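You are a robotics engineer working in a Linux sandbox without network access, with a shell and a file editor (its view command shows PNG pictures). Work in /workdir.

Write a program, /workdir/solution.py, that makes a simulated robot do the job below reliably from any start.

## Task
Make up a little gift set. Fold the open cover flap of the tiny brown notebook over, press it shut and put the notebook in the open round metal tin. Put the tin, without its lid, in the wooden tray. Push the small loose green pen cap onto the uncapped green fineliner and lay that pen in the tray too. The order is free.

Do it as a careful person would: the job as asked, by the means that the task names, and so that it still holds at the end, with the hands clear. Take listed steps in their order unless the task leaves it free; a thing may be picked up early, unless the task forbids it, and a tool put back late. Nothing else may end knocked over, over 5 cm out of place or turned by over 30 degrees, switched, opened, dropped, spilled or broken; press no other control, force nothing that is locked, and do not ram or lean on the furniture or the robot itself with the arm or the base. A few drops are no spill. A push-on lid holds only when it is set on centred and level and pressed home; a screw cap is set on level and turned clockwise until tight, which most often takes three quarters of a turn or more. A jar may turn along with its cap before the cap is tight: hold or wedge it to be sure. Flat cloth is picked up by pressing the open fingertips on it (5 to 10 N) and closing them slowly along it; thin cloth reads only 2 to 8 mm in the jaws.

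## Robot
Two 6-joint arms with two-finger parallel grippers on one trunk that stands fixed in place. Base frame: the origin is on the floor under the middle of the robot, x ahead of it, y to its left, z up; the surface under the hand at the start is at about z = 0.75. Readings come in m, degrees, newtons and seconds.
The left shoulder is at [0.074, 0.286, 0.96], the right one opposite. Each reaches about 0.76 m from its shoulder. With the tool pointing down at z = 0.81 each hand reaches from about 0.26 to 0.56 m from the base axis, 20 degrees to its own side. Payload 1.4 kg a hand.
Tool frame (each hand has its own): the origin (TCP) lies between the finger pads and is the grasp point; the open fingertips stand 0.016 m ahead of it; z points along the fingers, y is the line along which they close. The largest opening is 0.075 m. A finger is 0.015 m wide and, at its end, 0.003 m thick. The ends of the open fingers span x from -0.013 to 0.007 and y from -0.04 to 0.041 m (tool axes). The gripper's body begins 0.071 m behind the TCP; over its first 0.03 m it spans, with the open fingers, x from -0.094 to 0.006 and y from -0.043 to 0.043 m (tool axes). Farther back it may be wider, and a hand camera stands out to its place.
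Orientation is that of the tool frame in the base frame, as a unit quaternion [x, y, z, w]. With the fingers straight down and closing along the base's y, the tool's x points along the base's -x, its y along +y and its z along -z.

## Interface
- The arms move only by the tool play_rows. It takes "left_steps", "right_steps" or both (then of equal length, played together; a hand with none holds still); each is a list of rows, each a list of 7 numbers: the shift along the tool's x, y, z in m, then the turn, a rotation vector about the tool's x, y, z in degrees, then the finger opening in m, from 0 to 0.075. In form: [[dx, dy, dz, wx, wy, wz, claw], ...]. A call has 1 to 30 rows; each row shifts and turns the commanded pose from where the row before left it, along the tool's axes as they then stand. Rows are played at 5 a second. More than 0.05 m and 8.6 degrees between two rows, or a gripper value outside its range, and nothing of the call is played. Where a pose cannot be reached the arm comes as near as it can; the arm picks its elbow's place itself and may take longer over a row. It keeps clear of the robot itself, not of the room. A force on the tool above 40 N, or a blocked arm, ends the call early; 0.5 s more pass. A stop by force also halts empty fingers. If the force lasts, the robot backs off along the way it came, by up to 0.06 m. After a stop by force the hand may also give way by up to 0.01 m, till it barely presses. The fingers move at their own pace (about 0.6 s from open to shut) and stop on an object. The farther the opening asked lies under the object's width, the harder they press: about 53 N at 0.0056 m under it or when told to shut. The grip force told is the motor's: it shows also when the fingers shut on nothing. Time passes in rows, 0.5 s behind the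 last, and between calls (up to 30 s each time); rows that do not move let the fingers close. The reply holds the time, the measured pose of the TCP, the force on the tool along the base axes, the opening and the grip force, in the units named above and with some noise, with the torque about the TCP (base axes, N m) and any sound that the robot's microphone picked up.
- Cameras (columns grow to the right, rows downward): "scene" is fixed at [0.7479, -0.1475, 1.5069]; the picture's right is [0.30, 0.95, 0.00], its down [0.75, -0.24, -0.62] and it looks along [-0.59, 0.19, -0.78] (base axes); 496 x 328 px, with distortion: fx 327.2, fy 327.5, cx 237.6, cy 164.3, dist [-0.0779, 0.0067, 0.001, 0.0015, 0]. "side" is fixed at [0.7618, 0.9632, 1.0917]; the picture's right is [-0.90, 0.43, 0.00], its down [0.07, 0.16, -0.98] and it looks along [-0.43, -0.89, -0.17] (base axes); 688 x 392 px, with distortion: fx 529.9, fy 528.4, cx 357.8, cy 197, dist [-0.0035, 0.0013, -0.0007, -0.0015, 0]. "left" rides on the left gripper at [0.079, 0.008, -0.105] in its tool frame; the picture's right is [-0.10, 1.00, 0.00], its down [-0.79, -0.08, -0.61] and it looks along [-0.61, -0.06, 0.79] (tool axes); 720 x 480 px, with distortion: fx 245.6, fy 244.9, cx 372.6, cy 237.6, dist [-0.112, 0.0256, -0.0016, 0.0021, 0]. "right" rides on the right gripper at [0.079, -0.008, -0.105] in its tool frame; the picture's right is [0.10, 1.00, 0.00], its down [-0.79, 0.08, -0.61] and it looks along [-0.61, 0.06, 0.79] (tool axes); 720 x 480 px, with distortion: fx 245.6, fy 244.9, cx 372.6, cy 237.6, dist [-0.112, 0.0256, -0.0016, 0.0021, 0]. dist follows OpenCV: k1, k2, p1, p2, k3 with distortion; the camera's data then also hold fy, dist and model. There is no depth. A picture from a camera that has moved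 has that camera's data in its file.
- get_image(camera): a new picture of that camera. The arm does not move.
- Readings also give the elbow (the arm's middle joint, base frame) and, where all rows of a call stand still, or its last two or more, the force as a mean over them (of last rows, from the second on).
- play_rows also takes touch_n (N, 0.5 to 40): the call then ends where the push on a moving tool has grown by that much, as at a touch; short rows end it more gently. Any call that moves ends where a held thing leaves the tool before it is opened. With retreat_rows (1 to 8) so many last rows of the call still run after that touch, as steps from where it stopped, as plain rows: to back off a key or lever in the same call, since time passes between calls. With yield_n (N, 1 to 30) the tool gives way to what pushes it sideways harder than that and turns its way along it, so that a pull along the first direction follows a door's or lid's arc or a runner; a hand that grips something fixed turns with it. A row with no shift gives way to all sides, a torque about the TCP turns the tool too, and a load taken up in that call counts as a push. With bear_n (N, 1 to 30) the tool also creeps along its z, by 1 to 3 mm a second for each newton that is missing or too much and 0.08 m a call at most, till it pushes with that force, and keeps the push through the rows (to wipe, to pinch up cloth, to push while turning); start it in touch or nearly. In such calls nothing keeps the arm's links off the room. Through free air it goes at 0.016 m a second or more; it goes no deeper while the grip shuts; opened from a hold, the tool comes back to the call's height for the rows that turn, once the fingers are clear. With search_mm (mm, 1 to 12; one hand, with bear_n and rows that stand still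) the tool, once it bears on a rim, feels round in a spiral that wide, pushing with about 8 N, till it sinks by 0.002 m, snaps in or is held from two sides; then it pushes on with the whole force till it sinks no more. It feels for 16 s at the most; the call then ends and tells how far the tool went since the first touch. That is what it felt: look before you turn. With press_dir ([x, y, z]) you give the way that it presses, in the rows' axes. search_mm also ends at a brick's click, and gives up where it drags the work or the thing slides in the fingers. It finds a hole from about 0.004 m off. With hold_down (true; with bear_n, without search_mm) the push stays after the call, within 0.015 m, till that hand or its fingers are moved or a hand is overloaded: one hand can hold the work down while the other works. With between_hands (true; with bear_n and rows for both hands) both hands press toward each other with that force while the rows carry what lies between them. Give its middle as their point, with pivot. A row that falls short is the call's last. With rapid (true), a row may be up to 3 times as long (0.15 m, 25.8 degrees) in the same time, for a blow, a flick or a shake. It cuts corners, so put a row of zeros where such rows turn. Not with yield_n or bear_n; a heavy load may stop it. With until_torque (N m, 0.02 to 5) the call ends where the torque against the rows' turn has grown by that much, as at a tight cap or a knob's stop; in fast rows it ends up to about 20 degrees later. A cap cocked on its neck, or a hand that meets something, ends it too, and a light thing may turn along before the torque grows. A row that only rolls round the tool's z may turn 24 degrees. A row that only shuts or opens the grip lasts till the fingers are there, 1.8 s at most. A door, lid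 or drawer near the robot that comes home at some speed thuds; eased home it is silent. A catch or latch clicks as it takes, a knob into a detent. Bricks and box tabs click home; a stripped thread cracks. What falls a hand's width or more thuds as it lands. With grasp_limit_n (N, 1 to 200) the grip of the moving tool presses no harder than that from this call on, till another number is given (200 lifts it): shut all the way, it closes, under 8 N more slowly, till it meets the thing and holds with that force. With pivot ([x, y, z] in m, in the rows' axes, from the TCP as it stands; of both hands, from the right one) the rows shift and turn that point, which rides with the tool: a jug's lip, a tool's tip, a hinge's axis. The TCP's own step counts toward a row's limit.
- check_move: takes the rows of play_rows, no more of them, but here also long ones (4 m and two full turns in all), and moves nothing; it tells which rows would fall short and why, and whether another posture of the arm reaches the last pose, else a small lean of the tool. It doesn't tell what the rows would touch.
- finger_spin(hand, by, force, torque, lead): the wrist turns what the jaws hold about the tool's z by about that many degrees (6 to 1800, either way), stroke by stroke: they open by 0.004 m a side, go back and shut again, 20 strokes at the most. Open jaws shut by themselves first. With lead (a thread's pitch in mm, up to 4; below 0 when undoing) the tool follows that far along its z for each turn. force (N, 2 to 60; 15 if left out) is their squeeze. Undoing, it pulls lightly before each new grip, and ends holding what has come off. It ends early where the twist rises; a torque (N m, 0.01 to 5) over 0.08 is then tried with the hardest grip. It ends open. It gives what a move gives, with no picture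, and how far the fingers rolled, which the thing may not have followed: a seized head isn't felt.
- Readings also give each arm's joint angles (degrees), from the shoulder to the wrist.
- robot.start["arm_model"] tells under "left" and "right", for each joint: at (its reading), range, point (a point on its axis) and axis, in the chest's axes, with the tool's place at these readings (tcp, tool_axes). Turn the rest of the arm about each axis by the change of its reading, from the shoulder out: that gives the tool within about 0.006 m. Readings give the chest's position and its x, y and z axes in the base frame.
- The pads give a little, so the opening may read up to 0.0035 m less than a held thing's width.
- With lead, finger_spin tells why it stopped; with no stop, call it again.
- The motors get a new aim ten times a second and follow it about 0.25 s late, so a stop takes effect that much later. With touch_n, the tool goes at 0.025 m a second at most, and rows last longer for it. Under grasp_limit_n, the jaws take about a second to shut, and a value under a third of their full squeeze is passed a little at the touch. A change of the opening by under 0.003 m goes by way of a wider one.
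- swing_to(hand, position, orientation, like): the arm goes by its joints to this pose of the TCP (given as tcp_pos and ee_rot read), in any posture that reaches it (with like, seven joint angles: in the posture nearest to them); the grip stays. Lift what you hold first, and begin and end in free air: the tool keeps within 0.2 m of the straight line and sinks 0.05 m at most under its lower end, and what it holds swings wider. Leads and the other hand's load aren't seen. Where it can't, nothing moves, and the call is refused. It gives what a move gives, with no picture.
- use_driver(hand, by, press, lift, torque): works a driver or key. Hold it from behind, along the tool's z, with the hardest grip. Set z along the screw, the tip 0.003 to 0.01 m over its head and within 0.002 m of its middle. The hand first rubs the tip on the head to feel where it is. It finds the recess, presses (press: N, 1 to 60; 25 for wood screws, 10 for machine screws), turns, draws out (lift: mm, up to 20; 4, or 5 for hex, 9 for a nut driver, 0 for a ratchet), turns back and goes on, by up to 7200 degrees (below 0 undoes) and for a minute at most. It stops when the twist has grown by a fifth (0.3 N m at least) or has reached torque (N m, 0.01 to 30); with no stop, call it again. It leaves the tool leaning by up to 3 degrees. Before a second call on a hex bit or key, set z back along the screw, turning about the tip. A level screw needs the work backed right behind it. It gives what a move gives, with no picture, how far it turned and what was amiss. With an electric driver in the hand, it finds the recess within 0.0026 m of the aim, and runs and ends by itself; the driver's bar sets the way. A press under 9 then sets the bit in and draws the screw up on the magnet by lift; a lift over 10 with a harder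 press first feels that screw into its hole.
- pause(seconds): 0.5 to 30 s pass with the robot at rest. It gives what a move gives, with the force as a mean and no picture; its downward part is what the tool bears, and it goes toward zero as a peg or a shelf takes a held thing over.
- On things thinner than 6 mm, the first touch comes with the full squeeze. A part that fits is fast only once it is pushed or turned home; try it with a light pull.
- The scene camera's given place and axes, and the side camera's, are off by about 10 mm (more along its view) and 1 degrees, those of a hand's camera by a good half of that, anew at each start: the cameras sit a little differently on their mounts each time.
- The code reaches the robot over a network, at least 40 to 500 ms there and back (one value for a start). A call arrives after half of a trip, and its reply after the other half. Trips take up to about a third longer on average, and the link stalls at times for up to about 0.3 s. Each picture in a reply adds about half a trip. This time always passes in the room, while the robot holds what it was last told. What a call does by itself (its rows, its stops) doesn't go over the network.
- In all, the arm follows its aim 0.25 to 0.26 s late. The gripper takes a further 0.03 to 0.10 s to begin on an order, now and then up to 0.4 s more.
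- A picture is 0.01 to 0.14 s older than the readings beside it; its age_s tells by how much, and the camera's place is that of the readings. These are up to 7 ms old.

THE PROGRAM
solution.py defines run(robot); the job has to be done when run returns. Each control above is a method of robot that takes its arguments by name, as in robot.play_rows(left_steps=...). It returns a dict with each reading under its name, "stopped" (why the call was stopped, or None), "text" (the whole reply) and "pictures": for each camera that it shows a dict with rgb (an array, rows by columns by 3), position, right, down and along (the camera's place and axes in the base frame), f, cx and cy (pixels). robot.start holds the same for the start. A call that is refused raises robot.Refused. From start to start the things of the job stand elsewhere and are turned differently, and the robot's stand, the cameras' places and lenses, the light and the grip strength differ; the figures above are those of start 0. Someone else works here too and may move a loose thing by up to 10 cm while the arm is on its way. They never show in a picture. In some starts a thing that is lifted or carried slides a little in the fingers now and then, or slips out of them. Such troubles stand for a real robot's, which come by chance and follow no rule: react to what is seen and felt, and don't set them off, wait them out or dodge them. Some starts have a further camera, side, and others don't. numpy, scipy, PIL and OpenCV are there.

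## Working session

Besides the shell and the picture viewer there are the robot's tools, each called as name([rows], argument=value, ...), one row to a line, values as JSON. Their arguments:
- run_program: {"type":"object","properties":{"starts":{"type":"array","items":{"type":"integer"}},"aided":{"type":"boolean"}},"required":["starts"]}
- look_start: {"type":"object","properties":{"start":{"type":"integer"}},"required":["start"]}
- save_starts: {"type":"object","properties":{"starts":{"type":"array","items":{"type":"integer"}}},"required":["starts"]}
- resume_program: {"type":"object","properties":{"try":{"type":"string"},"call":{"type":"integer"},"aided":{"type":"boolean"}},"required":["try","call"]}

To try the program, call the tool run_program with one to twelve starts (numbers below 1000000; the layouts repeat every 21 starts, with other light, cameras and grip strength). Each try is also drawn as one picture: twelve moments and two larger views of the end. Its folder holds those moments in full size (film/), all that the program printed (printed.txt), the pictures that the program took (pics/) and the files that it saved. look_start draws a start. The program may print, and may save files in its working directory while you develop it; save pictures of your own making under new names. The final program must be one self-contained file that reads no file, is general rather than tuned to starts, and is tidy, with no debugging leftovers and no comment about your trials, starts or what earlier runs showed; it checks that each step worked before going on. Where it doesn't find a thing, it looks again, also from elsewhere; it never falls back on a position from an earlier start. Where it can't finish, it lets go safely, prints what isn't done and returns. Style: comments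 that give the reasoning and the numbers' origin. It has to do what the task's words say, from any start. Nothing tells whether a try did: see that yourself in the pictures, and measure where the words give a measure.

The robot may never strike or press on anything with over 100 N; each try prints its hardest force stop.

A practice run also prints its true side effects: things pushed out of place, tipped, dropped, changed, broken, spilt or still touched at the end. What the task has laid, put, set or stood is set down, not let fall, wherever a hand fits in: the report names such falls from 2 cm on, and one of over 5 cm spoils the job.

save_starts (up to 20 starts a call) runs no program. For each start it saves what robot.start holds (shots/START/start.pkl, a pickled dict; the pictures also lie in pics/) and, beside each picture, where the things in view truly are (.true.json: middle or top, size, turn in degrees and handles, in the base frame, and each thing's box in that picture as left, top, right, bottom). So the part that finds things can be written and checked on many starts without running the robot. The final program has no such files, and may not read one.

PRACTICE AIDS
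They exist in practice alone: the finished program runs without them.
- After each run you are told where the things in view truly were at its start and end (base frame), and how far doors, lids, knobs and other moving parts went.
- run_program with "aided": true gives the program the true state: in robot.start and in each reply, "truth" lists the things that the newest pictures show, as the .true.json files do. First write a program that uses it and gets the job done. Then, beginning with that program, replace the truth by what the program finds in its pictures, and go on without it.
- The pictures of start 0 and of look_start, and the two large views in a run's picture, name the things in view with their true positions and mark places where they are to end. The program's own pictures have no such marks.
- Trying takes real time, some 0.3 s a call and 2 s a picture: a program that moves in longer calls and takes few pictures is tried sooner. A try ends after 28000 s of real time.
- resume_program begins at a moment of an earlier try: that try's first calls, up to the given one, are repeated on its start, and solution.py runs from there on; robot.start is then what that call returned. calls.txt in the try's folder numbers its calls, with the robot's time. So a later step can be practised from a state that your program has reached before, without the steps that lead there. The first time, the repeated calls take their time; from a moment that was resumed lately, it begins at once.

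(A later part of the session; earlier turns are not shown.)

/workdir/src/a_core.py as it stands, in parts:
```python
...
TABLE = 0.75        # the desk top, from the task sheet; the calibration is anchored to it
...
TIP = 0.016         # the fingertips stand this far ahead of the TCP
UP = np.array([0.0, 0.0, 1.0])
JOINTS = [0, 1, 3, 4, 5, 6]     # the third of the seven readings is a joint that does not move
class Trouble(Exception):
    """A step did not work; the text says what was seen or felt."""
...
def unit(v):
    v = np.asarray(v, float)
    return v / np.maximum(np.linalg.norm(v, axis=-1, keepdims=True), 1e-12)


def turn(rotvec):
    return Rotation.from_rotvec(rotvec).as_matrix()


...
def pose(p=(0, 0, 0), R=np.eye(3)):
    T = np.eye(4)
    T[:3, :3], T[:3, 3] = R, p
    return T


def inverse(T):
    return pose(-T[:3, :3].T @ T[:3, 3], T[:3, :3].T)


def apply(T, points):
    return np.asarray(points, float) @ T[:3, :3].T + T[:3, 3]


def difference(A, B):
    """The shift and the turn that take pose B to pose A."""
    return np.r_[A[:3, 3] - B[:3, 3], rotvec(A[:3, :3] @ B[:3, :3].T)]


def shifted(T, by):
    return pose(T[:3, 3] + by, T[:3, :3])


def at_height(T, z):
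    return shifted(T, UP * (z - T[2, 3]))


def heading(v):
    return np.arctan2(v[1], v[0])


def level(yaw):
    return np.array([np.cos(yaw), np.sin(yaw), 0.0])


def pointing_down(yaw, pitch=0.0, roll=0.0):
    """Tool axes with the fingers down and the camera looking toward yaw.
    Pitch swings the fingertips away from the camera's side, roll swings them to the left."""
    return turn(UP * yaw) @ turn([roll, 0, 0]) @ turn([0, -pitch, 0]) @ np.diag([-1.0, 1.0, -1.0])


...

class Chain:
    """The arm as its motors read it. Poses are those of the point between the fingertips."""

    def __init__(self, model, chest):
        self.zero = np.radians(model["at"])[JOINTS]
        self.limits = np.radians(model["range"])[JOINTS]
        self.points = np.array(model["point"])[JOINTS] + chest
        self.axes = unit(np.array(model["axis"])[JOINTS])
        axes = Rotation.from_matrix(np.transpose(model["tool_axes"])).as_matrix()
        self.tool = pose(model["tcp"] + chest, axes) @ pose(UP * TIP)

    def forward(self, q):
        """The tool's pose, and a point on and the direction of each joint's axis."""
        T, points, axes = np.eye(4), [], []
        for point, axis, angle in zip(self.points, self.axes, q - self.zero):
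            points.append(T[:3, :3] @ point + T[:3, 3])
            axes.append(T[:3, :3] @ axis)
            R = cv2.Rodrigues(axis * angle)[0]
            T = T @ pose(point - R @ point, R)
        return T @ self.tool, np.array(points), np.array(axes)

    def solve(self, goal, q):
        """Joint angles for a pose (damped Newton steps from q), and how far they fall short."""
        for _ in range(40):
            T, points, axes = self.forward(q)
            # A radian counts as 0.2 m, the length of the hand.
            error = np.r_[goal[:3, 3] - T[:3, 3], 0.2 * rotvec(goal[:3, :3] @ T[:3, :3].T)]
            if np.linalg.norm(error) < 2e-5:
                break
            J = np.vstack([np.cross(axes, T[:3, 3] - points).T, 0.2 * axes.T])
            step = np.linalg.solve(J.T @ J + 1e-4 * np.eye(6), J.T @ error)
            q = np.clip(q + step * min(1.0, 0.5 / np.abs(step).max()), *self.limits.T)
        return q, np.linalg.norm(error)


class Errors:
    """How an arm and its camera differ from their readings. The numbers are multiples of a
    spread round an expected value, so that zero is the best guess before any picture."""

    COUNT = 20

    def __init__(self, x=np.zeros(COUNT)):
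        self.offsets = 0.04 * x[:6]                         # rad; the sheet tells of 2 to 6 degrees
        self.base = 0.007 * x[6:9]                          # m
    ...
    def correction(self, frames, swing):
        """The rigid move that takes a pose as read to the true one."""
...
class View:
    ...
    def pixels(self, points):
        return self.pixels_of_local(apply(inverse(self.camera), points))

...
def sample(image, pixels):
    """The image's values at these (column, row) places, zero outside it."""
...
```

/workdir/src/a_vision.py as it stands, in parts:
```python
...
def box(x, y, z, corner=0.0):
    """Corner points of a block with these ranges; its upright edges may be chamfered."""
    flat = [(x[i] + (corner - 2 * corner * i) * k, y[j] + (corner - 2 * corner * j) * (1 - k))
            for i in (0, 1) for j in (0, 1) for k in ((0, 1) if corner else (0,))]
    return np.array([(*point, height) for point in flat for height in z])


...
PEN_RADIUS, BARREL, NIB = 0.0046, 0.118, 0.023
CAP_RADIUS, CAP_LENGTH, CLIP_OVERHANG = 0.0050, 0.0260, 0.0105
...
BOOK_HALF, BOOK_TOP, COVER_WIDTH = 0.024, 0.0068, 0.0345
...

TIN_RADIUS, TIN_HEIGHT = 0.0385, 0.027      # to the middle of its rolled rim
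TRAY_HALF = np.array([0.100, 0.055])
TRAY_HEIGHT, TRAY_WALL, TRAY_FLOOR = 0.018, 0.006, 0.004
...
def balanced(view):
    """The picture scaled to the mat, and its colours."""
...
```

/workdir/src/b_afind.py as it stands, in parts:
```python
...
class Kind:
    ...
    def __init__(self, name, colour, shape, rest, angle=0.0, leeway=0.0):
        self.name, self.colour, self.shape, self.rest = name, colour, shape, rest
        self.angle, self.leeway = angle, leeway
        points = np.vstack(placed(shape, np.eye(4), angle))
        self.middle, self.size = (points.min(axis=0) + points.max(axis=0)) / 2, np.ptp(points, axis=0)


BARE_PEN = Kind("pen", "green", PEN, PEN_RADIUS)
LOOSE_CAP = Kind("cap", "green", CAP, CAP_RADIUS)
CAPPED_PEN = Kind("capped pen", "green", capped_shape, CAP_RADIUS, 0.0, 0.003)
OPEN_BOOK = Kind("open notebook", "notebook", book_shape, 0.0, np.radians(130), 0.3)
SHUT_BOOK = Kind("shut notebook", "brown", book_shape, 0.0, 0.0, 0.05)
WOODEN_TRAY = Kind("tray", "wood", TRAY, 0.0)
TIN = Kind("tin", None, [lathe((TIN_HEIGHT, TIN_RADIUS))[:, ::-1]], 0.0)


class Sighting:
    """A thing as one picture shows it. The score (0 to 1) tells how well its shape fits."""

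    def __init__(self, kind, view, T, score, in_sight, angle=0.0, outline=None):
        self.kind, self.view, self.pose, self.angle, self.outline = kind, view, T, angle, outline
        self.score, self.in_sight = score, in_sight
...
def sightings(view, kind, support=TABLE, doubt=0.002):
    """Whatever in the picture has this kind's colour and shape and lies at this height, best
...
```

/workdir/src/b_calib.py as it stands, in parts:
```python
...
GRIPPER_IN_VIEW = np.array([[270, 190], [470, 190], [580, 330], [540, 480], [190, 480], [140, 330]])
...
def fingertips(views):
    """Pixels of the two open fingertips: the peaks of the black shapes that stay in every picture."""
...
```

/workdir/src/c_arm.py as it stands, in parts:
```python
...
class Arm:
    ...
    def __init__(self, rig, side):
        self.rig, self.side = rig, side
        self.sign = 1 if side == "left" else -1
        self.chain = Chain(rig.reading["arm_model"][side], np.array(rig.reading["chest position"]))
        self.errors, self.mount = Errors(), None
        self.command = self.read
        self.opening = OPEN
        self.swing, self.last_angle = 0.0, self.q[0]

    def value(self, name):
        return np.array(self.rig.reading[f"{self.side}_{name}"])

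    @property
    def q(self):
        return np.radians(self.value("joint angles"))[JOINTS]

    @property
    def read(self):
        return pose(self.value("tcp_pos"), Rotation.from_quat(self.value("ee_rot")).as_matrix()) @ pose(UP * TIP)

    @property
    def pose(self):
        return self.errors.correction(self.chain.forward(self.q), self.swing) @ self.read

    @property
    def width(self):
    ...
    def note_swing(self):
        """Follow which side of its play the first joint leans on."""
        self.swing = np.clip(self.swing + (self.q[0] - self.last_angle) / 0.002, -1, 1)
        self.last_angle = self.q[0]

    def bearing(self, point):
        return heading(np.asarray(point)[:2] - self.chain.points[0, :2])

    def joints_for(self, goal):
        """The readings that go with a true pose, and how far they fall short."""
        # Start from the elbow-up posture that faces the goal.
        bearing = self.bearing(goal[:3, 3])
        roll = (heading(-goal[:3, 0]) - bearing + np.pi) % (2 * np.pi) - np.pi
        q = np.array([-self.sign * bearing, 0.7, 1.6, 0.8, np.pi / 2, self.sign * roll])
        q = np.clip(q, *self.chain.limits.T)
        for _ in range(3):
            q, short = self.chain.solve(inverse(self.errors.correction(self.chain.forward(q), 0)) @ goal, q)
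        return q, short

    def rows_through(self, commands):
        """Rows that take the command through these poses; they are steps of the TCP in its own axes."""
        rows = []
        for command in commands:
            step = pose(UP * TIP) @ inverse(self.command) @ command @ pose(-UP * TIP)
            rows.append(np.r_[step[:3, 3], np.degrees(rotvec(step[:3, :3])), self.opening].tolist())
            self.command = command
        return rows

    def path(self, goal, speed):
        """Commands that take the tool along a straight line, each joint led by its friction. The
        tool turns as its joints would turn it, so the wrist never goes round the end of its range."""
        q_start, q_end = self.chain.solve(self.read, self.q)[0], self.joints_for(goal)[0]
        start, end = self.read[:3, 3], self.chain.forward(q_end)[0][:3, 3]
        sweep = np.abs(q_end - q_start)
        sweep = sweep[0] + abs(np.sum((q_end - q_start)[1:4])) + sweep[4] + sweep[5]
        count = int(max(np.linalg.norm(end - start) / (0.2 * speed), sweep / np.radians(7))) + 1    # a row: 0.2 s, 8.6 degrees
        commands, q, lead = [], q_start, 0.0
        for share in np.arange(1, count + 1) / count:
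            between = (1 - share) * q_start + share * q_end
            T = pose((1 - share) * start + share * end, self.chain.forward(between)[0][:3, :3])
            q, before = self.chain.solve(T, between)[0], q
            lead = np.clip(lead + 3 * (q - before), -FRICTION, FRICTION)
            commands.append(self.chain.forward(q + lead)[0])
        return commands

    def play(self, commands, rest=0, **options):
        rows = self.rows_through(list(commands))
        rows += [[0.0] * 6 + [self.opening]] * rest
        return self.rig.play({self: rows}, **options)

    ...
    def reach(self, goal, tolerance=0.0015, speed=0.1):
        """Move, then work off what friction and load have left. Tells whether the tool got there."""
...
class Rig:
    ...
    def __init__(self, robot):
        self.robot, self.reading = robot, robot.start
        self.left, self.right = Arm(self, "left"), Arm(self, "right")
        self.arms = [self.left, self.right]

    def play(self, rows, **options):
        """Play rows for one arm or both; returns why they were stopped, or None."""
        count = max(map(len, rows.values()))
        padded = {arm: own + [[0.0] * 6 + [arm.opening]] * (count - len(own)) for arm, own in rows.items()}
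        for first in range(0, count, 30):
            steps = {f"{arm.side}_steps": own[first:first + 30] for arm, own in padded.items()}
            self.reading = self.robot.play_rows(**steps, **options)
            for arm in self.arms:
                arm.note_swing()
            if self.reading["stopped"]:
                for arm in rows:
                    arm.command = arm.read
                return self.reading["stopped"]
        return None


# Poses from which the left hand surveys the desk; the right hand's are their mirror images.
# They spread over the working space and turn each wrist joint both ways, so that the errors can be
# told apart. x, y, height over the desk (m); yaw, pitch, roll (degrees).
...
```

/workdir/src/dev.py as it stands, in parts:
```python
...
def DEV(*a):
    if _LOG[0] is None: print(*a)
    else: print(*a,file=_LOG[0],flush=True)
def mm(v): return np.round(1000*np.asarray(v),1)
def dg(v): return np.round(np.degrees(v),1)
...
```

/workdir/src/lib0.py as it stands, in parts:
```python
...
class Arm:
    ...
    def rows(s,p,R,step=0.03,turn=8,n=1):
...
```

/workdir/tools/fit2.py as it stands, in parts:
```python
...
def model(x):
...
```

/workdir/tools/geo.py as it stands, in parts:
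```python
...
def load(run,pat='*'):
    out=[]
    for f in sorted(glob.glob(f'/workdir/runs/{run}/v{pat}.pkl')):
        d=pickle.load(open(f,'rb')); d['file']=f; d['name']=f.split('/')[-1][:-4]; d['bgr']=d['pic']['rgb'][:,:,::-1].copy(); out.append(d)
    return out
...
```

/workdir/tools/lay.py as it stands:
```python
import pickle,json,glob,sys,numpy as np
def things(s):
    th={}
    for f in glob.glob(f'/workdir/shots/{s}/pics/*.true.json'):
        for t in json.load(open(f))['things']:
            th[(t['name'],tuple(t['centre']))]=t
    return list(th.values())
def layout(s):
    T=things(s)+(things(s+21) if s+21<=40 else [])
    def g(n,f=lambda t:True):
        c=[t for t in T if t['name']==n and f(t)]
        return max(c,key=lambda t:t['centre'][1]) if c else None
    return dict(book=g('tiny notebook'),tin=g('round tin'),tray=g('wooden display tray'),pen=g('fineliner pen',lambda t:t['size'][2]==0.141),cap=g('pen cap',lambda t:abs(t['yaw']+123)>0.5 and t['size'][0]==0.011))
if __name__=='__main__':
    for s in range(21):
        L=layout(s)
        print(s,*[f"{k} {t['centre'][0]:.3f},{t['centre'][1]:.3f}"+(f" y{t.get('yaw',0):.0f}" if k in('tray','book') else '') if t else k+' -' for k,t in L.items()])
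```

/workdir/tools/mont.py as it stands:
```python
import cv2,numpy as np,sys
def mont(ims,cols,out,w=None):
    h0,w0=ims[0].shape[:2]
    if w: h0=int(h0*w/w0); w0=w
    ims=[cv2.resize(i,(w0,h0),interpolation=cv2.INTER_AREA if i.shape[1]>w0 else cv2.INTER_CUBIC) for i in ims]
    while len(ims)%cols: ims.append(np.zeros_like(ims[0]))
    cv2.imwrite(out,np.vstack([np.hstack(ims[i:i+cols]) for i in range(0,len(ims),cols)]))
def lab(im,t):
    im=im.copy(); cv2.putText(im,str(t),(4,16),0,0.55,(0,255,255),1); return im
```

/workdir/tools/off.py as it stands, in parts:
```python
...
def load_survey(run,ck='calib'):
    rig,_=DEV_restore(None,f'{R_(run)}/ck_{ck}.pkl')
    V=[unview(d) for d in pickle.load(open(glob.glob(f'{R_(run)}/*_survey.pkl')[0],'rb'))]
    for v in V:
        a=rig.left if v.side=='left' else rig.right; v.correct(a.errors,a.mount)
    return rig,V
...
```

```bash
cd /workdir && cp -r src src_v1 && python - <<'E'
s=open('src/a_core.py').read()
a=s.index('class Chain:'); b=s.index('class Errors:')
new='''class Chain:
    """The arm as its motors read it. Poses are those of the point between the fingertips."""

    UPRIGHT = np.radians([0, 0, 0, 0, 90, 0])       # at these readings the whole arm points straight up

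    def __init__(self, model, chest):
        self.zero = np.radians(model["at"])[JOINTS]
        self.limits = np.radians(model["range"])[JOINTS]
        self.points = np.array(model["point"])[JOINTS] + chest
        self.axes = unit(np.array(model["axis"])[JOINTS])
        axes = Rotation.from_matrix(np.transpose(model["tool_axes"])).as_matrix()
        self.tool = pose(model["tcp"] + chest, axes) @ pose(UP * TIP)
        # Upper arm, forearm and wrist link lie in one upright plane: complex numbers, up + i * outward.
        tool, points, axes = self.forward(self.UPRIGHT)
        planar = points[:, 2] + 1j * points[:, 0]
        self.shoulder = np.r_[points[0, :2], points[1, 2]]
        self.collar, self.upper, self.fore, self.link = np.diff(planar[:5])
        self.wrist = apply(inverse(tool), points[3] + UP * self.link.real)
        self.senses = np.sign(axes.sum(axis=1))

    def forward(self, q):
        """The tool's pose, and a point on and the direction of each joint's axis."""
        T, points, axes = np.eye(4), [], []
        for point, axis, angle in zip(self.points, self.axes, q - self.zero):
            points.append(T[:3, :3] @ point + T[:3, 3])
            axes.append(T[:3, :3] @ axis)
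            R = cv2.Rodrigues(axis * angle)[0]
            T = T @ pose(point - R @ point, R)
        return T @ self.tool, np.array(points), np.array(axes)

    def posture(self, tools):
        """Joint angles, elbow up, for a pose or an array of poses. Beyond its reach the arm is straight."""
        wrist = tools[..., :3, :3] @ self.wrist + tools[..., :3, 3] - self.shoulder
        bearing = np.arctan2(wrist[..., 1], wrist[..., 0])
        # The tool's three axes: their parts outward + i * across, and upward.
        flat = (tools[..., 0, :3] + 1j * tools[..., 1, :3]) * np.exp(-1j * bearing)[..., None]
        planar = tools[..., 2, :3] + 1j * flat.real
        dip = np.angle(planar[..., 2]) % (2 * np.pi)
        normal = (planar * np.exp(-1j * dip)[..., None]).imag
        span = (wrist[..., 2] + 1j * (np.hypot(wrist[..., 0], wrist[..., 1]) - self.collar.imag)
                - self.link.real * np.exp(1j * dip))
        upper, fore = abs(self.upper), abs(self.fore)
        bend = np.arccos(np.clip((abs(span) ** 2 - upper ** 2 - fore ** 2) / (2 * upper * fore), -1, 1))
        shoulder = np.angle(span / (upper + fore * np.exp(1j * bend)))
        elbow = bend - np.angle(self.fore)
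        angles = [bearing, shoulder, elbow, dip - shoulder - elbow, -np.arcsin(flat[..., 2].imag),
                  np.arctan2(-normal[..., 1], normal[..., 0])]
        return self.UPRIGHT + self.senses * np.stack(angles, axis=-1)


'''
open('src/a_core.py','w').write(s[:a]+new+s[b:])
E
cat > /tmp/t.py <<'E'
exec(open('/workdir/tools/off.py').read())
rng=np.random.default_rng(0)
for s in (0,7,12,33):
  st=pickle.load(open(f'/workdir/shots/{s}/start.pkl','rb'))
  for side in ('left','right'):
    c=Chain(st['arm_model'][side],np.array(st['chest position']))
    Q=np.radians(rng.uniform([-70,-10,30,-30,50,-118],[70,70,120,80,130,118],(300,6)))
    T=np.array([c.forward(q)[0] for q in Q]); P=c.posture(T)
    e=np.array([difference(c.forward(p)[0],t) for p,t in zip(P,T)])
    print(s,side,c.senses,np.degrees(np.percentile(np.abs(P-Q),90,axis=0)).round(3),mm(np.percentile(np.abs(e),95,axis=0)),st['chest axes'][0])
E
python /tmp/t.py
```

```text
0 left [-1.  1.  1.  1. -1. -1.] [0.004 0.017 0.027 0.017 0.01  0.01 ] [0.1 0.1 0.1 0.2 0.1 0.2] [1.0, -0.0002, 0.0]
0 right [1. 1. 1. 1. 1. 1.] [0.012 0.029 0.05  0.026 0.008 0.007] [0.1 0.1 0.1 0.1 0.1 0. ] [1.0, -0.0002, 0.0]
7 left [-1.  1.  1.  1. -1. -1.] [0.006 0.028 0.038 0.02  0.005 0.006] [0.1 0.1 0.1 0.2 0.2 0.1] [1.0, -0.0002, 0.0]
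7 right [1. 1. 1. 1. 1. 1.] [0.012 0.026 0.049 0.022 0.01  0.009] [0.1 0.1 0.1 0.1 0.1 0.1] [1.0, -0.0002, 0.0]
12 left [-1.  1.  1.  1. -1. -1.] [0.007 0.018 0.018 0.012 0.008 0.005] [0.1 0.1 0.1 0.1 0.1 0.2] [1.0, 0.0, 0.0]
12 right [1. 1. 1. 1. 1. 1.] [0.012 0.031 0.043 0.011 0.008 0.01 ] [0.1 0.1 0.1 0.1 0.1 0.1] [1.0, 0.0, 0.0]
33 left [-1.  1.  1.  1. -1. -1.] [0.009 0.018 0.032 0.021 0.005 0.007] [0.1 0.1 0.1 0.1 0.1 0. ] [1.0, -0.0002, 0.0]
33 right [1. 1. 1. 1. 1. 1.] [0.016 0.026 0.044 0.039 0.014 0.013] [0.1 0.1 0.1 0.1 0.1 0.1] [1.0, -0.0002, 0.0]
```

```bash
cd /workdir && python - <<'E'
s=open('src/c_arm.py').read()
a=s.index('    def bearing(self, point):'); b=s.index('    def rows_through')
s=s[:a]+'''    def joints_for(self, goal):
        """The readings that go with a true pose."""
        q = self.chain.posture(goal)
        for _ in range(3):
            q = self.chain.posture(inverse(self.errors.correction(self.chain.forward(q), 0)) @ goal)
        return q

    def strain(self, tools):
        """What each of these poses costs: zero if it is easy, infinite if it leaves no joint room for
        the last corrections. The elbow counts as at its end at 30 degrees, 5 mm short of full reach."""
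        q = np.degrees(self.chain.posture(pose(-self.errors.base) @ tools) - self.errors.offsets)
        low, high = np.degrees(self.chain.limits).T
        low[2] = 30
        room = np.minimum(q - low, high - q)
        cost = np.sum(np.maximum(0, (25 - room) / 12) ** 2, axis=-1)
        return np.where(room.min(axis=-1) > 5, cost, np.inf)

'''+s[b:]
s=s.replace('''        q_start, q_end = self.chain.solve(self.read, self.q)[0], self.joints_for(goal)[0]
''','''        q_start, q_end = self.chain.posture(self.read), self.joints_for(goal)
''')
s=s.replace('''            q, before = self.chain.solve(T, between)[0], q
''','''            q, before = self.chain.posture(T), q
''')
s=s.replace('''            commands.append(self.chain.forward(q + lead)[0])''','''            commands.append(self.chain.forward(np.clip(q + lead, *self.chain.limits.T))[0])''')
s=s.replace('''        self.swing, self.last_angle = 0.0, self.q[0]

''','''        self.swing, self.last_angle = 0.0, self.q[0]
        self.load, self.grasp = None, None      # the kind of thing held, and the tool's pose in its frame

''',1)
s=s.replace('''    @property
    def width(self):''','''    @property
    def load_pose(self):
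        return self.pose @ inverse(self.grasp)

    @property
    def width(self):''')
s=s.replace('''        self.arms = [self.left, self.right]

''','''        self.arms = [self.left, self.right]
        self.sounds = ""

''')
a=s.index('    def play(self, rows, **options):'); b=s.index('# Poses from which')
s=s[:a]+'''    def play(self, rows, **options):
        """Play rows for one arm or both. Whatever cuts them short is trouble."""
        count = max(map(len, rows.values()))
        padded = {arm: own + [[0.0] * 6 + [arm.opening]] * (count - len(own)) for arm, own in rows.items()}
        for first in range(0, count, 30):
            steps = {f"{arm.side}_steps": own[first:first + 30] for arm, own in padded.items()}
            self.reading = self.robot.play_rows(**steps, **options)
            self.sounds += str(self.reading.get("heard") or "")
            for arm in self.arms:
                arm.note_swing()
            reason = self.reading["stopped"] or next((key for key in self.reading if "out of reach" in key), None)
            if reason:
                for arm in rows:
                    arm.command = arm.read
                raise Trouble(f"the move ended early ({reason})")


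'''+s[b:]
open('src/c_arm.py','w').write(s)

s=open('src/b_afind.py').read()
s=s.replace('''        self.middle, self.size = (points.min(axis=0) + points.max(axis=0)) / 2, np.ptp(points, axis=0)
''','''        self.middle, self.size = (points.min(axis=0) + points.max(axis=0)) / 2, np.ptp(points, axis=0)

    def beside(self, points):
        """How far points in its own frame lie outside its footprint (below zero: inside)."""
        if self is TIN:
            return np.linalg.norm(points[..., :2], axis=-1) - TIN_RADIUS - 0.001
        beyond = np.abs(points[..., :2] - self.middle[:2]) - self.size[:2] / 2
        return np.linalg.norm(np.maximum(beyond, 0), axis=-1) + np.minimum(beyond.max(axis=-1), 0)

    @property
    def footprint(self):
        """Points round its edge, in its own frame."""
        ring = np.array([level(angle) for angle in np.radians(np.arange(0, 360, 15))])
        if self is not TIN:
            ring /= np.abs(ring).max(axis=1, keepdims=True)
        return (self.middle + ring * self.size / 2) * [1, 1, 0]
''')
open('src/b_afind.py','w').write(s)
E
cat > src/d_plan.py <<'E'
# ---------------------------------------------------------------- planning

ROBOT_FRONT = 0.15      # the robot's base plate stands out to here at the height of a hand's camera
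CLUTTER_HEIGHT = 0.03   # taken for whatever else lies on the mat

# A finger, measured on pictures: height over its tip, how far it reaches toward the tool's -x, thickness.
FINGER = [(0.0, 0.0015, 0.002), (0.012, 0.011, 0.004), (0.027, 0.023, 0.0065), (0.05, 0.045, 0.015)]


def hand_points(opening):
    """Points on the outside of fingers, body and camera, in the tool's axes."""
    fingers = [(x, side * (opening / 2 + y), -height) for height, back, thickness in FINGER
               for x in (0.007, -back) for y in (0, thickness) for side in (-1, 1)]
    return np.vstack([fingers, box((-0.094, 0.006), (-0.05, 0.05), [-0.087]),
                      box((0.065, 0.092), (-0.02, 0.02), [-0.11])])


class Desk:
    """Where the things of the job were last seen, and where the mat is bare."""

    CORNER, CELL = np.array([0.05, -0.6]), 0.004

    def __init__(self, views):
        self.poses = {}
        for kind in (OPEN_BOOK, TIN, WOODEN_TRAY, BARE_PEN, LOOSE_CAP):
            seen = [one for view in views for one in sightings(view, kind, doubt=0.005) if one.in_sight > 0.85]
            if seen:        # take the place on which most pictures agree, as the nearest of them shows it
                places = np.array([one.middle for one in seen])
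                backing = (np.linalg.norm(places - places[:, None], axis=2) < 0.015).sum(axis=1)
                self.note(kind, seen[np.argmax(backing - [one.distance for one in seen])].pose)
        x, y = np.meshgrid(*(corner + self.CELL * np.arange(300) for corner in self.CORNER))
        grid = np.stack([x, y, np.full_like(x, TABLE)], axis=-1)
        votes = 0
        for view in views:
            ballot = cv2.fillPoly(2 * balanced(view)[1].mat.astype(np.float32) - 1, [GRIPPER_IN_VIEW], 0)
            votes = votes + sample(ballot, view.pixels(grid))
        labels, stats = cv2.connectedComponentsWithStats((votes > 0).astype(np.uint8), connectivity=4)[1:3]
        bare = labels == 1 + stats[1:, cv2.CC_STAT_AREA].argmax()
        mat = cv2.fillConvexPoly(np.zeros(bare.shape, np.uint8), cv2.convexHull(np.argwhere(bare)[:, ::-1]), 1) > 0
        for kind, T in self.poses.items():      # seen at a slant, a thing hides about its height of mat
            bare |= mat & (kind.beside(apply(inverse(T), grid)) < 0.008 + kind.middle[2] + kind.size[2] / 2)
        self.maps = {name: self.CELL * cv2.distanceTransform(area.astype(np.uint8), cv2.DIST_L2, 5)
                     for name, area in (("edge", mat), ("clutter", bare | ~mat))}

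    def distance_to(self, name, points):
        """How far points lie from the mat's "edge" or from the "clutter" on it."""
        column, row = np.moveaxis(np.clip((points[..., :2] - self.CORNER) / self.CELL + 0.5, 0, 299).astype(int), -1, 0)
        return self.maps[name][row, column]

    def holds(self, container, points):
        """Whether all these points lie over the container."""
        return container in self.poses and np.all(container.beside(apply(inverse(self.poses[container]), points)) < 0)

    def floor_under(self, kind, point):
        return (TABLE + TRAY_FLOOR * (kind is not WOODEN_TRAY and self.holds(WOODEN_TRAY, point))
                + TIN_FLOOR * (kind not in (TIN, WOODEN_TRAY) and self.holds(TIN, point)))

    def note(self, kind, T):
        """Keep a thing's pose, laid flat. One that looks alike both ways round keeps the way it had."""
        middle, yaw = apply(T, kind.middle * [1, 1, 0]), heading(T[:3, 0])
        if kind is TIN:
            yaw = 0.0
        elif kind in (SHUT_BOOK, WOODEN_TRAY) and self.poses.get(kind, T)[:3, 0] @ T[:3, 0] < 0:
            yaw += np.pi
        flat = pose(middle, turn(UP * yaw)) @ pose(-kind.middle)
        self.poses[kind] = at_height(flat, self.floor_under(kind, middle) + kind.rest)

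    def room(self, points, ignoring):
        """How far points are from hitting anything. Tin and tray are walls round a hollow."""
        room = np.maximum(self.distance_to("clutter", points), points[..., 2] - TABLE - CLUTTER_HEIGHT)
        room = np.minimum(room, points[..., 0] - ROBOT_FRONT)
        for kind, T in self.poses.items():
            if kind is not ignoring:
                local = apply(inverse(T), points)
                beside = kind.beside(local)
                if kind in (TIN, WOODEN_TRAY):
                    beside = np.maximum(beside, -beside - (0.002 if kind is TIN else TRAY_WALL))
                room = np.minimum(room, np.maximum(beside, local[..., 2] - kind.middle[2] - kind.size[2] / 2))
        return room

    def bare_round(self, points, ignoring):
        """How far the bare mat reaches round points."""
        bare = np.minimum(self.distance_to("edge", points), self.distance_to("clutter", points))
        for kind, T in self.poses.items():
            if kind not in ignoring:
                bare = np.minimum(bare, kind.beside(apply(inverse(T), points)))
        return bare

    def cost(self, arm, tools, opening, ignoring=None):
        """What it costs an arm to come down to each of these poses, in strain and in want of room."""
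        cost = np.maximum(arm.strain(tools), arm.strain(pose(UP * 0.05) @ tools))
        possible = np.isfinite(cost)
        if possible.any():
            room = self.room(spread(tools[possible], hand_points(opening)), ignoring).min(axis=-1)
            cost[possible] += crowding(room)
        return cost

    def free_places(self, kind, near):
        """Choices of where to lay a thing on the bare mat, near a point and well away from the desk's edge."""
        places = np.array([pose([x, y, TABLE + kind.rest], turn(UP * yaw)) @ pose(-kind.middle * [1, 1, 0])
                           for x in np.arange(0.24, 0.55, 0.02) for y in np.arange(-0.24, 0.25, 0.02) for yaw in YAWS[::2]])
        points = spread(places, kind.footprint)
        bare = self.bare_round(points, [kind, SHUT_BOOK] if kind is TIN and self.in_tin else [kind]).min(axis=1)
        cost = (crowding(bare / 3) + crowding(self.distance_to("edge", points).min(axis=1) / 6)
                + 10 * np.linalg.norm(points.mean(axis=1)[:, :2] - near[:2], axis=1))
        return Choices(places, np.where(bare > 0.005, cost, np.inf)).best(400)

    @property
    def in_tin(self):
        return SHUT_BOOK in self.poses and self.holds(TIN, self.poses[SHUT_BOOK][:3, 3])


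def spread(poses, points):
    """The points as each of these poses places them."""
    return points @ np.swapaxes(poses[..., :3, :3], -1, -2) + poses[..., None, :3, 3]


def crowding(room):
    """The cost of a gap. The hand is placed to about 2 mm, so 8 mm are free and no gap is very dear."""
    return np.maximum(0, (0.008 - room) / 0.0025) ** 2


class Choices:
    """Poses to choose from, each with a cost."""

    def __init__(self, poses, costs=0.0):
        self.poses = np.reshape(poses, (-1, 4, 4))
        self.costs = np.broadcast_to(np.ravel(costs), len(self.poses))

    def best(self, count):
        order = np.argsort(self.costs)[:count]
        return Choices(self.poses[order], self.costs[order])


YAWS = np.radians(np.arange(0, 360, 15))
PITCHES = np.radians([0, 10, 20, 30, 40, 50])       # each 10 degrees add about 45 mm to the reach


def graded(grasps):
    """Grasps, the upright ones preferred: the more the fingers lean, the less of their tips touches."""
    grasps = np.array(grasps)
    return Choices(grasps, (np.arccos(-grasps[:, 2, 2]) / np.radians(25)) ** 2)


def from_above(kind, x, yaw, pitch):
    """The grasp across a thing's x axis with the fingers' lower corner on the desk."""
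    return pose([x, kind.middle[1], 0.007 * np.sin(pitch) - kind.rest], pointing_down(yaw, pitch))


class Handling:
    """How a thing is taken: the grasps, its width there, the openings to take and leave it, the squeeze (N)."""

    def __init__(self, grasps, width, taking, leaving, squeeze):
        self.grasps, self.width, self.squeeze = graded(grasps), width, squeeze
        self.taking, self.leaving = taking, leaving


def by_the_barrel(kind, x):
    return Handling([from_above(kind, x, yaw, pitch) for yaw in (0, np.pi) for pitch in PITCHES],
                    2 * kind.rest, 0.028, 0.018, 200)


HANDLING = {
    BARE_PEN: by_the_barrel(BARE_PEN, -0.05),
    CAPPED_PEN: by_the_barrel(CAPPED_PEN, -0.042),
    LOOSE_CAP: by_the_barrel(LOOSE_CAP, 0.013),
    # Across its width, which leaves the fingers room in the tin, and gently: its covers are card.
    # Upright fingers widen toward one side only, so they take it off its middle.
    SHUT_BOOK: Handling([from_above(SHUT_BOOK, np.cos(yaw) * (0.015 * pitch - 0.005), yaw, pitch)
                         for yaw in (0, np.pi) for pitch in PITCHES], COVER_WIDTH, 0.052, 0.045, 8),
    # The tin is wider than the jaws open: pinch its wall, with the tips clear of the notebook.
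    TIN: Handling([pose(R=turn(UP * yaw)) @ pose([0, side * TIN_RADIUS, 0.012], pointing_down(0, pitch))
                   for yaw in YAWS for side in (-1, 1) for pitch in PITCHES], 0.001, 0.018, 0.012, 200),
}


def places_in_tin(desk):
    """Choices for the notebook: in the middle, any way round."""
    return Choices([desk.poses[TIN] @ pose(UP * TIN_FLOOR, turn(UP * yaw)) @ pose(-SHUT_BOOK.middle * [1, 1, 0])
                    for yaw in YAWS])


def tin_places(desk):
    """Choices for the tin: in a corner of the tray, 6 mm from its walls, so that the pen fits beside it."""
    corner = TRAY_HALF - TRAY_WALL - TIN_RADIUS - 0.001 - 0.006
    return Choices([desk.poses[WOODEN_TRAY] @ pose([*corner * (i, j), TRAY_FLOOR], turn(UP * yaw))
                    for i in (-1, 1) for j in (-1, 1) for yaw in YAWS])


def pen_places(desk):
    """Choices for the pen: on the tray's floor, as far as can be from its walls and the tin. The hand
    may roll it a little about its axis to reach farther."""
    tray = desk.poses[WOODEN_TRAY]
    turns = np.array([pose(R=turn(UP * yaw)) @ pose(-CAPPED_PEN.middle * [1, 1, 0])
                      for yaw in np.radians(np.r_[-40:41:4, 140:221:4])])
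    shifts = np.array([pose([x, y, TRAY_FLOOR + CAP_RADIUS])
                       for x in np.linspace(-0.03, 0.03, 21) for y in np.linspace(-0.039, 0.039, 27)])
    places = shifts[:, None] @ turns
    axis = spread(places, np.outer(np.linspace(-BARREL, CAP_LENGTH, 25), [1, 0, 0]))
    room = -WOODEN_TRAY.beside(axis) - TRAY_WALL
    if TIN in desk.poses:
        room = np.minimum(room, TIN.beside(apply(inverse(desk.poses[TIN]) @ tray, axis)))
    flat = Choices(tray @ places, crowding(room.min(axis=-1) - CAP_RADIUS - 0.002)).best(200)
    rolls = np.radians([-40, -30, -20, -10, 0, 10, 20, 30, 40])
    return Choices(flat.poses[:, None] @ np.array([pose(R=turn([roll, 0, 0])) for roll in rolls]),
                   flat.costs[:, None] + (rolls / np.radians(20)) ** 2)


def plan(desk, kind, arms, grasps, places=None):
    """The cheapest way to take a thing where it lies, unless it is in hand, and to bring it to one of
    the places: cost, arm, grasp and place."""
    handling, ways = HANDLING[kind], []
    for arm in arms:
        cost = grasps.costs
        if arm.load is not kind:
            cost = cost + desk.cost(arm, desk.poses[kind] @ grasps.poses, handling.taking, kind)
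        some = Choices(grasps.poses, cost).best(100)
        if places is None:
            ways.append((some.costs[0], arm, some.poses[0], None))
            continue
        cost = some.costs + places.costs[:, None] + desk.cost(arm, places.poses[:, None] @ some.poses, handling.leaving, kind)
        place, grasp = np.unravel_index(cost.argmin(), cost.shape)
        ways.append((cost[place, grasp], arm, some.poses[grasp], places.poses[place]))
    return min(ways, key=lambda way: way[0])


# For capping, the right hand takes the pen and the left the cap, each with its camera on the side
# where they meet. They then lean 30 degrees apart about the pen's axis, so that the cameras pass
# each other and see nib and mouth from two sides.
PEN_GRASP, CAP_GRASP = from_above(BARE_PEN, -0.04, np.pi, 0), from_above(LOOSE_CAP, 0.017, 0, 0)
PEN_LEAN, CAP_LEAN = (pose(R=turn([np.radians(angle), 0, 0])) for angle in (-30, 30))
FIRST_GAP = 0.036       # between shoulder and mouth while they are lined up: the nib and the clip just clear


def capping_place(desk, rig):
    """Where the pen's shoulder is held for capping: easy for both arms, and low over bare mat."""
    places = np.array([pose([x, y, TABLE + 0.04], turn(UP * yaw)) for x in np.arange(0.26, 0.5, 0.02)
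                       for y in np.arange(-0.2, 0.15, 0.02) for yaw in np.radians(np.arange(180, 271, 10))])
    points = spread(places, np.outer(np.linspace(-BARREL, FIRST_GAP + CAP_LENGTH, 10), [1, 0, 0]))
    cost = crowding(desk.distance_to("edge", points).min(axis=1) / 10)
    cost += 0.3 * crowding(np.maximum(0, desk.bare_round(points, [BARE_PEN, LOOSE_CAP]).min(axis=1) / 4))
    for gap in (FIRST_GAP, 0.0, -0.05):     # under the push the commands lead the hands by 50 mm
        cost += desk.cost(rig.right, places @ pose([max(0, -gap), 0, 0]) @ PEN_LEAN @ PEN_GRASP, 0.02, BARE_PEN) / 3
        cost += desk.cost(rig.left, places @ pose([gap, 0, 0]) @ CAP_LEAN @ CAP_GRASP, 0.02, LOOSE_CAP) / 3
    DEV("station cost", cost.min().round(2), mm(places[cost.argmin()][:3, 3]), dg(heading(places[cost.argmin()][:3, 0])))
    return places[cost.argmin()]


E
sed -i 's/^TIN_RADIUS, TIN_HEIGHT = 0.0385, 0.027      # to the middle of its rolled rim/TIN_RADIUS, TIN_HEIGHT, TIN_FLOOR = 0.0385, 0.027, 0.001        # to the middle of its rolled rim/' src/a_vision.py
grep -n "spread" src/a_vision.py src/b_afind.py | head -12
sed -i 's/\bspread(/carried(/g' src/d_plan.py
cat > /tmp/t.py <<'E'
exec(open('/workdir/tools/off.py').read())
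from lay import layout
rig,V=load_survey('006_start7')
for a in rig.arms:
    st=pickle.load(open('/workdir/shots/7/start.pkl','rb')); a.chain=Chain(st['arm_model'][a.side],np.array(st['chest position'])); a.load=None
t=time.time(); D=Desk(V); print(time.time()-t,{k.name:mm(T[:3,3]) for k,T in D.poses.items()})
mont([cv2.applyColorMap((D.maps[k].T[::-1,::-1]*2500).clip(0,255).astype(np.uint8),cv2.COLORMAP_JET) for k in D.maps],2,'/workdir/v/a.png',500)
maps=dict(D.maps); P0=dict(D.poses)
def desc(w,k):
    c,a,g,p=w
    if not np.isfinite(c): return 'INF'
    s=f'{c:.1f} {a.side[0]} pitch{np.degrees(np.arccos(-g[2,2])):.0f} yaw{np.degrees(heading(-(D.poses[k]@g)[:3,0])):.0f}'
    if p is not None: s+=f'>{np.degrees(heading(-(p@g)[:3,0])):.0f} r{np.degrees(np.arcsin(p[2,1])):.0f}'
    return s
for s in range(21):
    t=time.time()
    L=layout(s); d=np.array(L['book']['centre'])-[0.42,-0.084,0.753]
    D.maps={k:cv2.warpAffine(m,np.array([[1,0,d[0]/.004],[0,1,d[1]/.004]]),(300,300)) for k,m in maps.items()}
    D.poses={BARE_PEN:shifted(P0[BARE_PEN],d),LOOSE_CAP:shifted(P0[LOOSE_CAP],d),SHUT_BOOK:shifted(P0[OPEN_BOOK],d),TIN:pose([*L['tin']['centre'][:2],TABLE]),WOODEN_TRAY:pose([*L['tray']['centre'][:2],TABLE],turn(UP*np.radians(L['tray']['yaw'])))}
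    o=[]
    for k,f in ((SHUT_BOOK,places_in_tin),(TIN,tin_places)):
        w=plan(D,k,rig.arms,HANDLING[k].grasps,f(D)); o.append(desc(w,k))
        if k is TIN: D.poses[SHUT_BOOK]=w[3]@inverse(D.poses[TIN])@D.poses[SHUT_BOOK]
        D.note(k,w[3])
    o.append('pen '+desc(plan(D,BARE_PEN,[rig.right],Choices(PEN_GRASP)),BARE_PEN)[:4]); o.append('cap '+desc(plan(D,LOOSE_CAP,[rig.left],Choices(CAP_GRASP)),LOOSE_CAP)[:4])
    S=capping_place(D,rig); del D.poses[BARE_PEN],D.poses[LOOSE_CAP]
    D.note(CAPPED_PEN,D.free_places(CAPPED_PEN,np.array([0.36,0,0])).poses[0]); D.poses[CAPPED_PEN][:3,:3]=turn(UP*np.pi)
    o.append(desc(plan(D,CAPPED_PEN,rig.arms,HANDLING[CAPPED_PEN].grasps,pen_places(D)),CAPPED_PEN))
    print(s,' | '.join(o),round(time.time()-t,1))
E
python /tmp/t.py
```

```text
src/a_vision.py:150:def fit(shape, guess, outlines, spread, angle=0.0, angle_spread=0.0, steps=25):
src/a_vision.py:151:    """Move a shape from a guess till its silhouette meets the outlines. spread tells how far off
src/a_vision.py:154:    scale = np.r_[spread, angle_spread]
src/b_afind.py:90:def track(view, kind, guess, spread):
src/b_afind.py:98:    T, angle, _ = fit(kind.shape, guess, [outline], spread, kind.angle, kind.leeway)
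3.1949424743652344 {'open notebook': array([423.8, -95.8, 750. ]), 'tin': array([551.5, -33.9, 750. ]), 'tray': array([575. , 146.1, 750. ]), 'pen': array([284.7, 124.3, 754.6]), 'cap': array([411.5, 185.4, 755. ])}
station cost 0.0 [ 340. -200.  790.] -150.0
0 1.3 r pitch10 yaw-2>90 r0 | 0.1 r pitch0 yaw105>-64 r0 | pen 107. | cap 0.0  | 21.0 l pitch30 yaw-0>50 r0 0.7
station cost 0.0 [ 340. -200.  790.] -150.0
1 1.3 r pitch10 yaw-2>90 r0 | 0.3 l pitch10 yaw-75>-57 r0 | pen 0.0  | cap 0.1  | 12.8 l pitch20 yaw-0>-51 r0 0.6
station cost 0.13 [ 320. -140.  790.] -130.0
2 1.3 r pitch10 yaw-2>90 r0 | 0.0 r pitch0 yaw105>-58 r0 | pen 0.0  | cap 0.0  | 12.5 r pitch20 yaw-0>56 r0 0.6
station cost 0.0 [ 340. -200.  790.] -150.0
3 1.3 r pitch10 yaw-2>150 r0 | 0.0 l pitch0 yaw-30>61 r0 | pen 0.0  | cap 0.9  | 12.4 l pitch10 yaw-0>-53 r0 0.6
station cost 0.0 [ 340. -200.  790.] -150.0
4 1.3 r pitch10 yaw-2>45 r0 | 0.2 l pitch10 yaw-120>49 r0 | pen 0.0  | cap 0.1  | 12.5 l pitch20 yaw-0>-50 r0 0.6
station cost 0.23 [ 380. -200.  790.] -150.0
5 1.3 r pitch10 yaw-2>-0 r0 | 0.5 r pitch0 yaw-15>125 r0 | pen 0.0  | cap 0.5  | 12.9 r pitch0 yaw-0>-64 r-20 0.5
station cost 1.24 [ 420. -200.  790.] -160.0
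6 1.3 r pitch10 yaw-2>-0 r0 | 0.0 r pitch0 yaw-0>120 r0 | pen 0.0  | cap 19.2 | 12.5 l pitch0 yaw-0>-126 r-10 0.6
station cost 0.11 [ 380. -120.  790.] -150.0
7 4.0 r pitch30 yaw-2>15 r0 | 1.4 l pitch30 yaw-0>-55 r0 | pen INF | cap 1.7  | 12.6 l pitch10 yaw-0>61 r10 0.5
station cost 0.0 [ 340. -200.  790.] -150.0
8 1.3 r pitch10 yaw-2>45 r0 | 0.2 l pitch10 yaw30>-9 r0 | pen INF | cap INF | 12.4 l pitch10 yaw-0>45 r0 0.6
station cost 0.19 [ 380. -120.  790.] -150.0
9 1.3 r pitch10 yaw-2>90 r0 | 0.2 l pitch10 yaw-90>-60 r0 | pen 0.0  | cap 0.1  | 12.5 l pitch20 yaw-0>-54 r0 0.6
station cost 0.0 [ 340. -200.  790.] -150.0
10 1.3 r pitch10 yaw-2>90 r0 | 0.0 r pitch0 yaw90>105 r0 | pen 107. | cap 0.0  | 25.1 l pitch10 yaw-0>39 r0 0.7
station cost 5.35 [ 440. -180.  790.] -160.0
11 1.3 r pitch10 yaw-2>90 r0 | 1.4 l pitch30 yaw-90>-7 r0 | pen INF | cap 1.7  | 13.5 l pitch20 yaw-0>-83 r-20 0.5
station cost 0.0 [ 340. -200.  790.] -150.0
12 1.3 r pitch10 yaw-2>45 r0 | 0.3 r pitch10 yaw45>-51 r0 | pen 0.0  | cap 0.0  | 12.8 l pitch20 yaw-0>-64 r-10 0.5
station cost 0.0 [ 340. -200.  790.] -150.0
13 1.3 r pitch10 yaw-2>-30 r0 | 0.0 l pitch0 yaw-30>59 r0 | pen 107. | cap 0.0  | 13.5 l pitch30 yaw-0>-55 r0 0.6
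station cost 0.0 [ 340. -200.  790.] -150.0
14 1.3 l pitch10 yaw-2>-90 r0 | 0.2 l pitch10 yaw-75>-63 r0 | pen INF | cap INF | 12.5 l pitch20 yaw-0>-57 r0 0.6
station cost 1.23 [ 420. -200.  790.] -160.0
15 1.3 r pitch10 yaw-2>90 r0 | 0.9 l pitch20 yaw-75>-40 r0 | pen 2.5  | cap 1.1  | 12.9 l pitch0 yaw-0>-121 r-20 0.5
station cost 0.14 [ 380. -160.  790.] -150.0
16 1.3 r pitch10 yaw-2>-0 r0 | 0.7 r pitch20 yaw-0>97 r0 | pen 0.0  | cap 0.5  | 13.4 l pitch10 yaw-0>34 r20 0.6
station cost 0.0 [ 340. -200.  790.] -150.0
17 1.3 r pitch10 yaw-2>90 r0 | 0.2 l pitch0 yaw-90>-123 r0 | pen 0.0  | cap 0.1  | 12.4 l pitch10 yaw-0>51 r0 0.6
station cost 0.11 [ 380. -140.  790.] -150.0
18 1.3 r pitch10 yaw-2>-0 r0 | 1.4 l pitch30 yaw15>-29 r0 | pen 0.0  | cap 0.5  | 13.6 r pitch30 yaw-0>61 r10 0.5
station cost 0.11 [ 380. -140.  790.] -150.0
19 1.3 r pitch10 yaw-2>-0 r0 | 0.6 l pitch20 yaw15>-39 r0 | pen 0.0  | cap 0.5  | 12.9 l pitch20 yaw-0>49 r10 0.5
station cost 0.11 [ 380. -140.  790.] -150.0
20 1.3 r pitch10 yaw-2>90 r0 | 0.2 l pitch10 yaw-90>-55 r0 | pen 0.0  | cap 0.5  | 12.5 l pitch20 yaw-0>11 r0 0.6/workdir/src/d_plan.py:142: RuntimeWarning: invalid value encountered in arccos
  return Choices(grasps, (np.arccos(-grasps[:, 2, 2]) / np.radians(25)) ** 2)
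```

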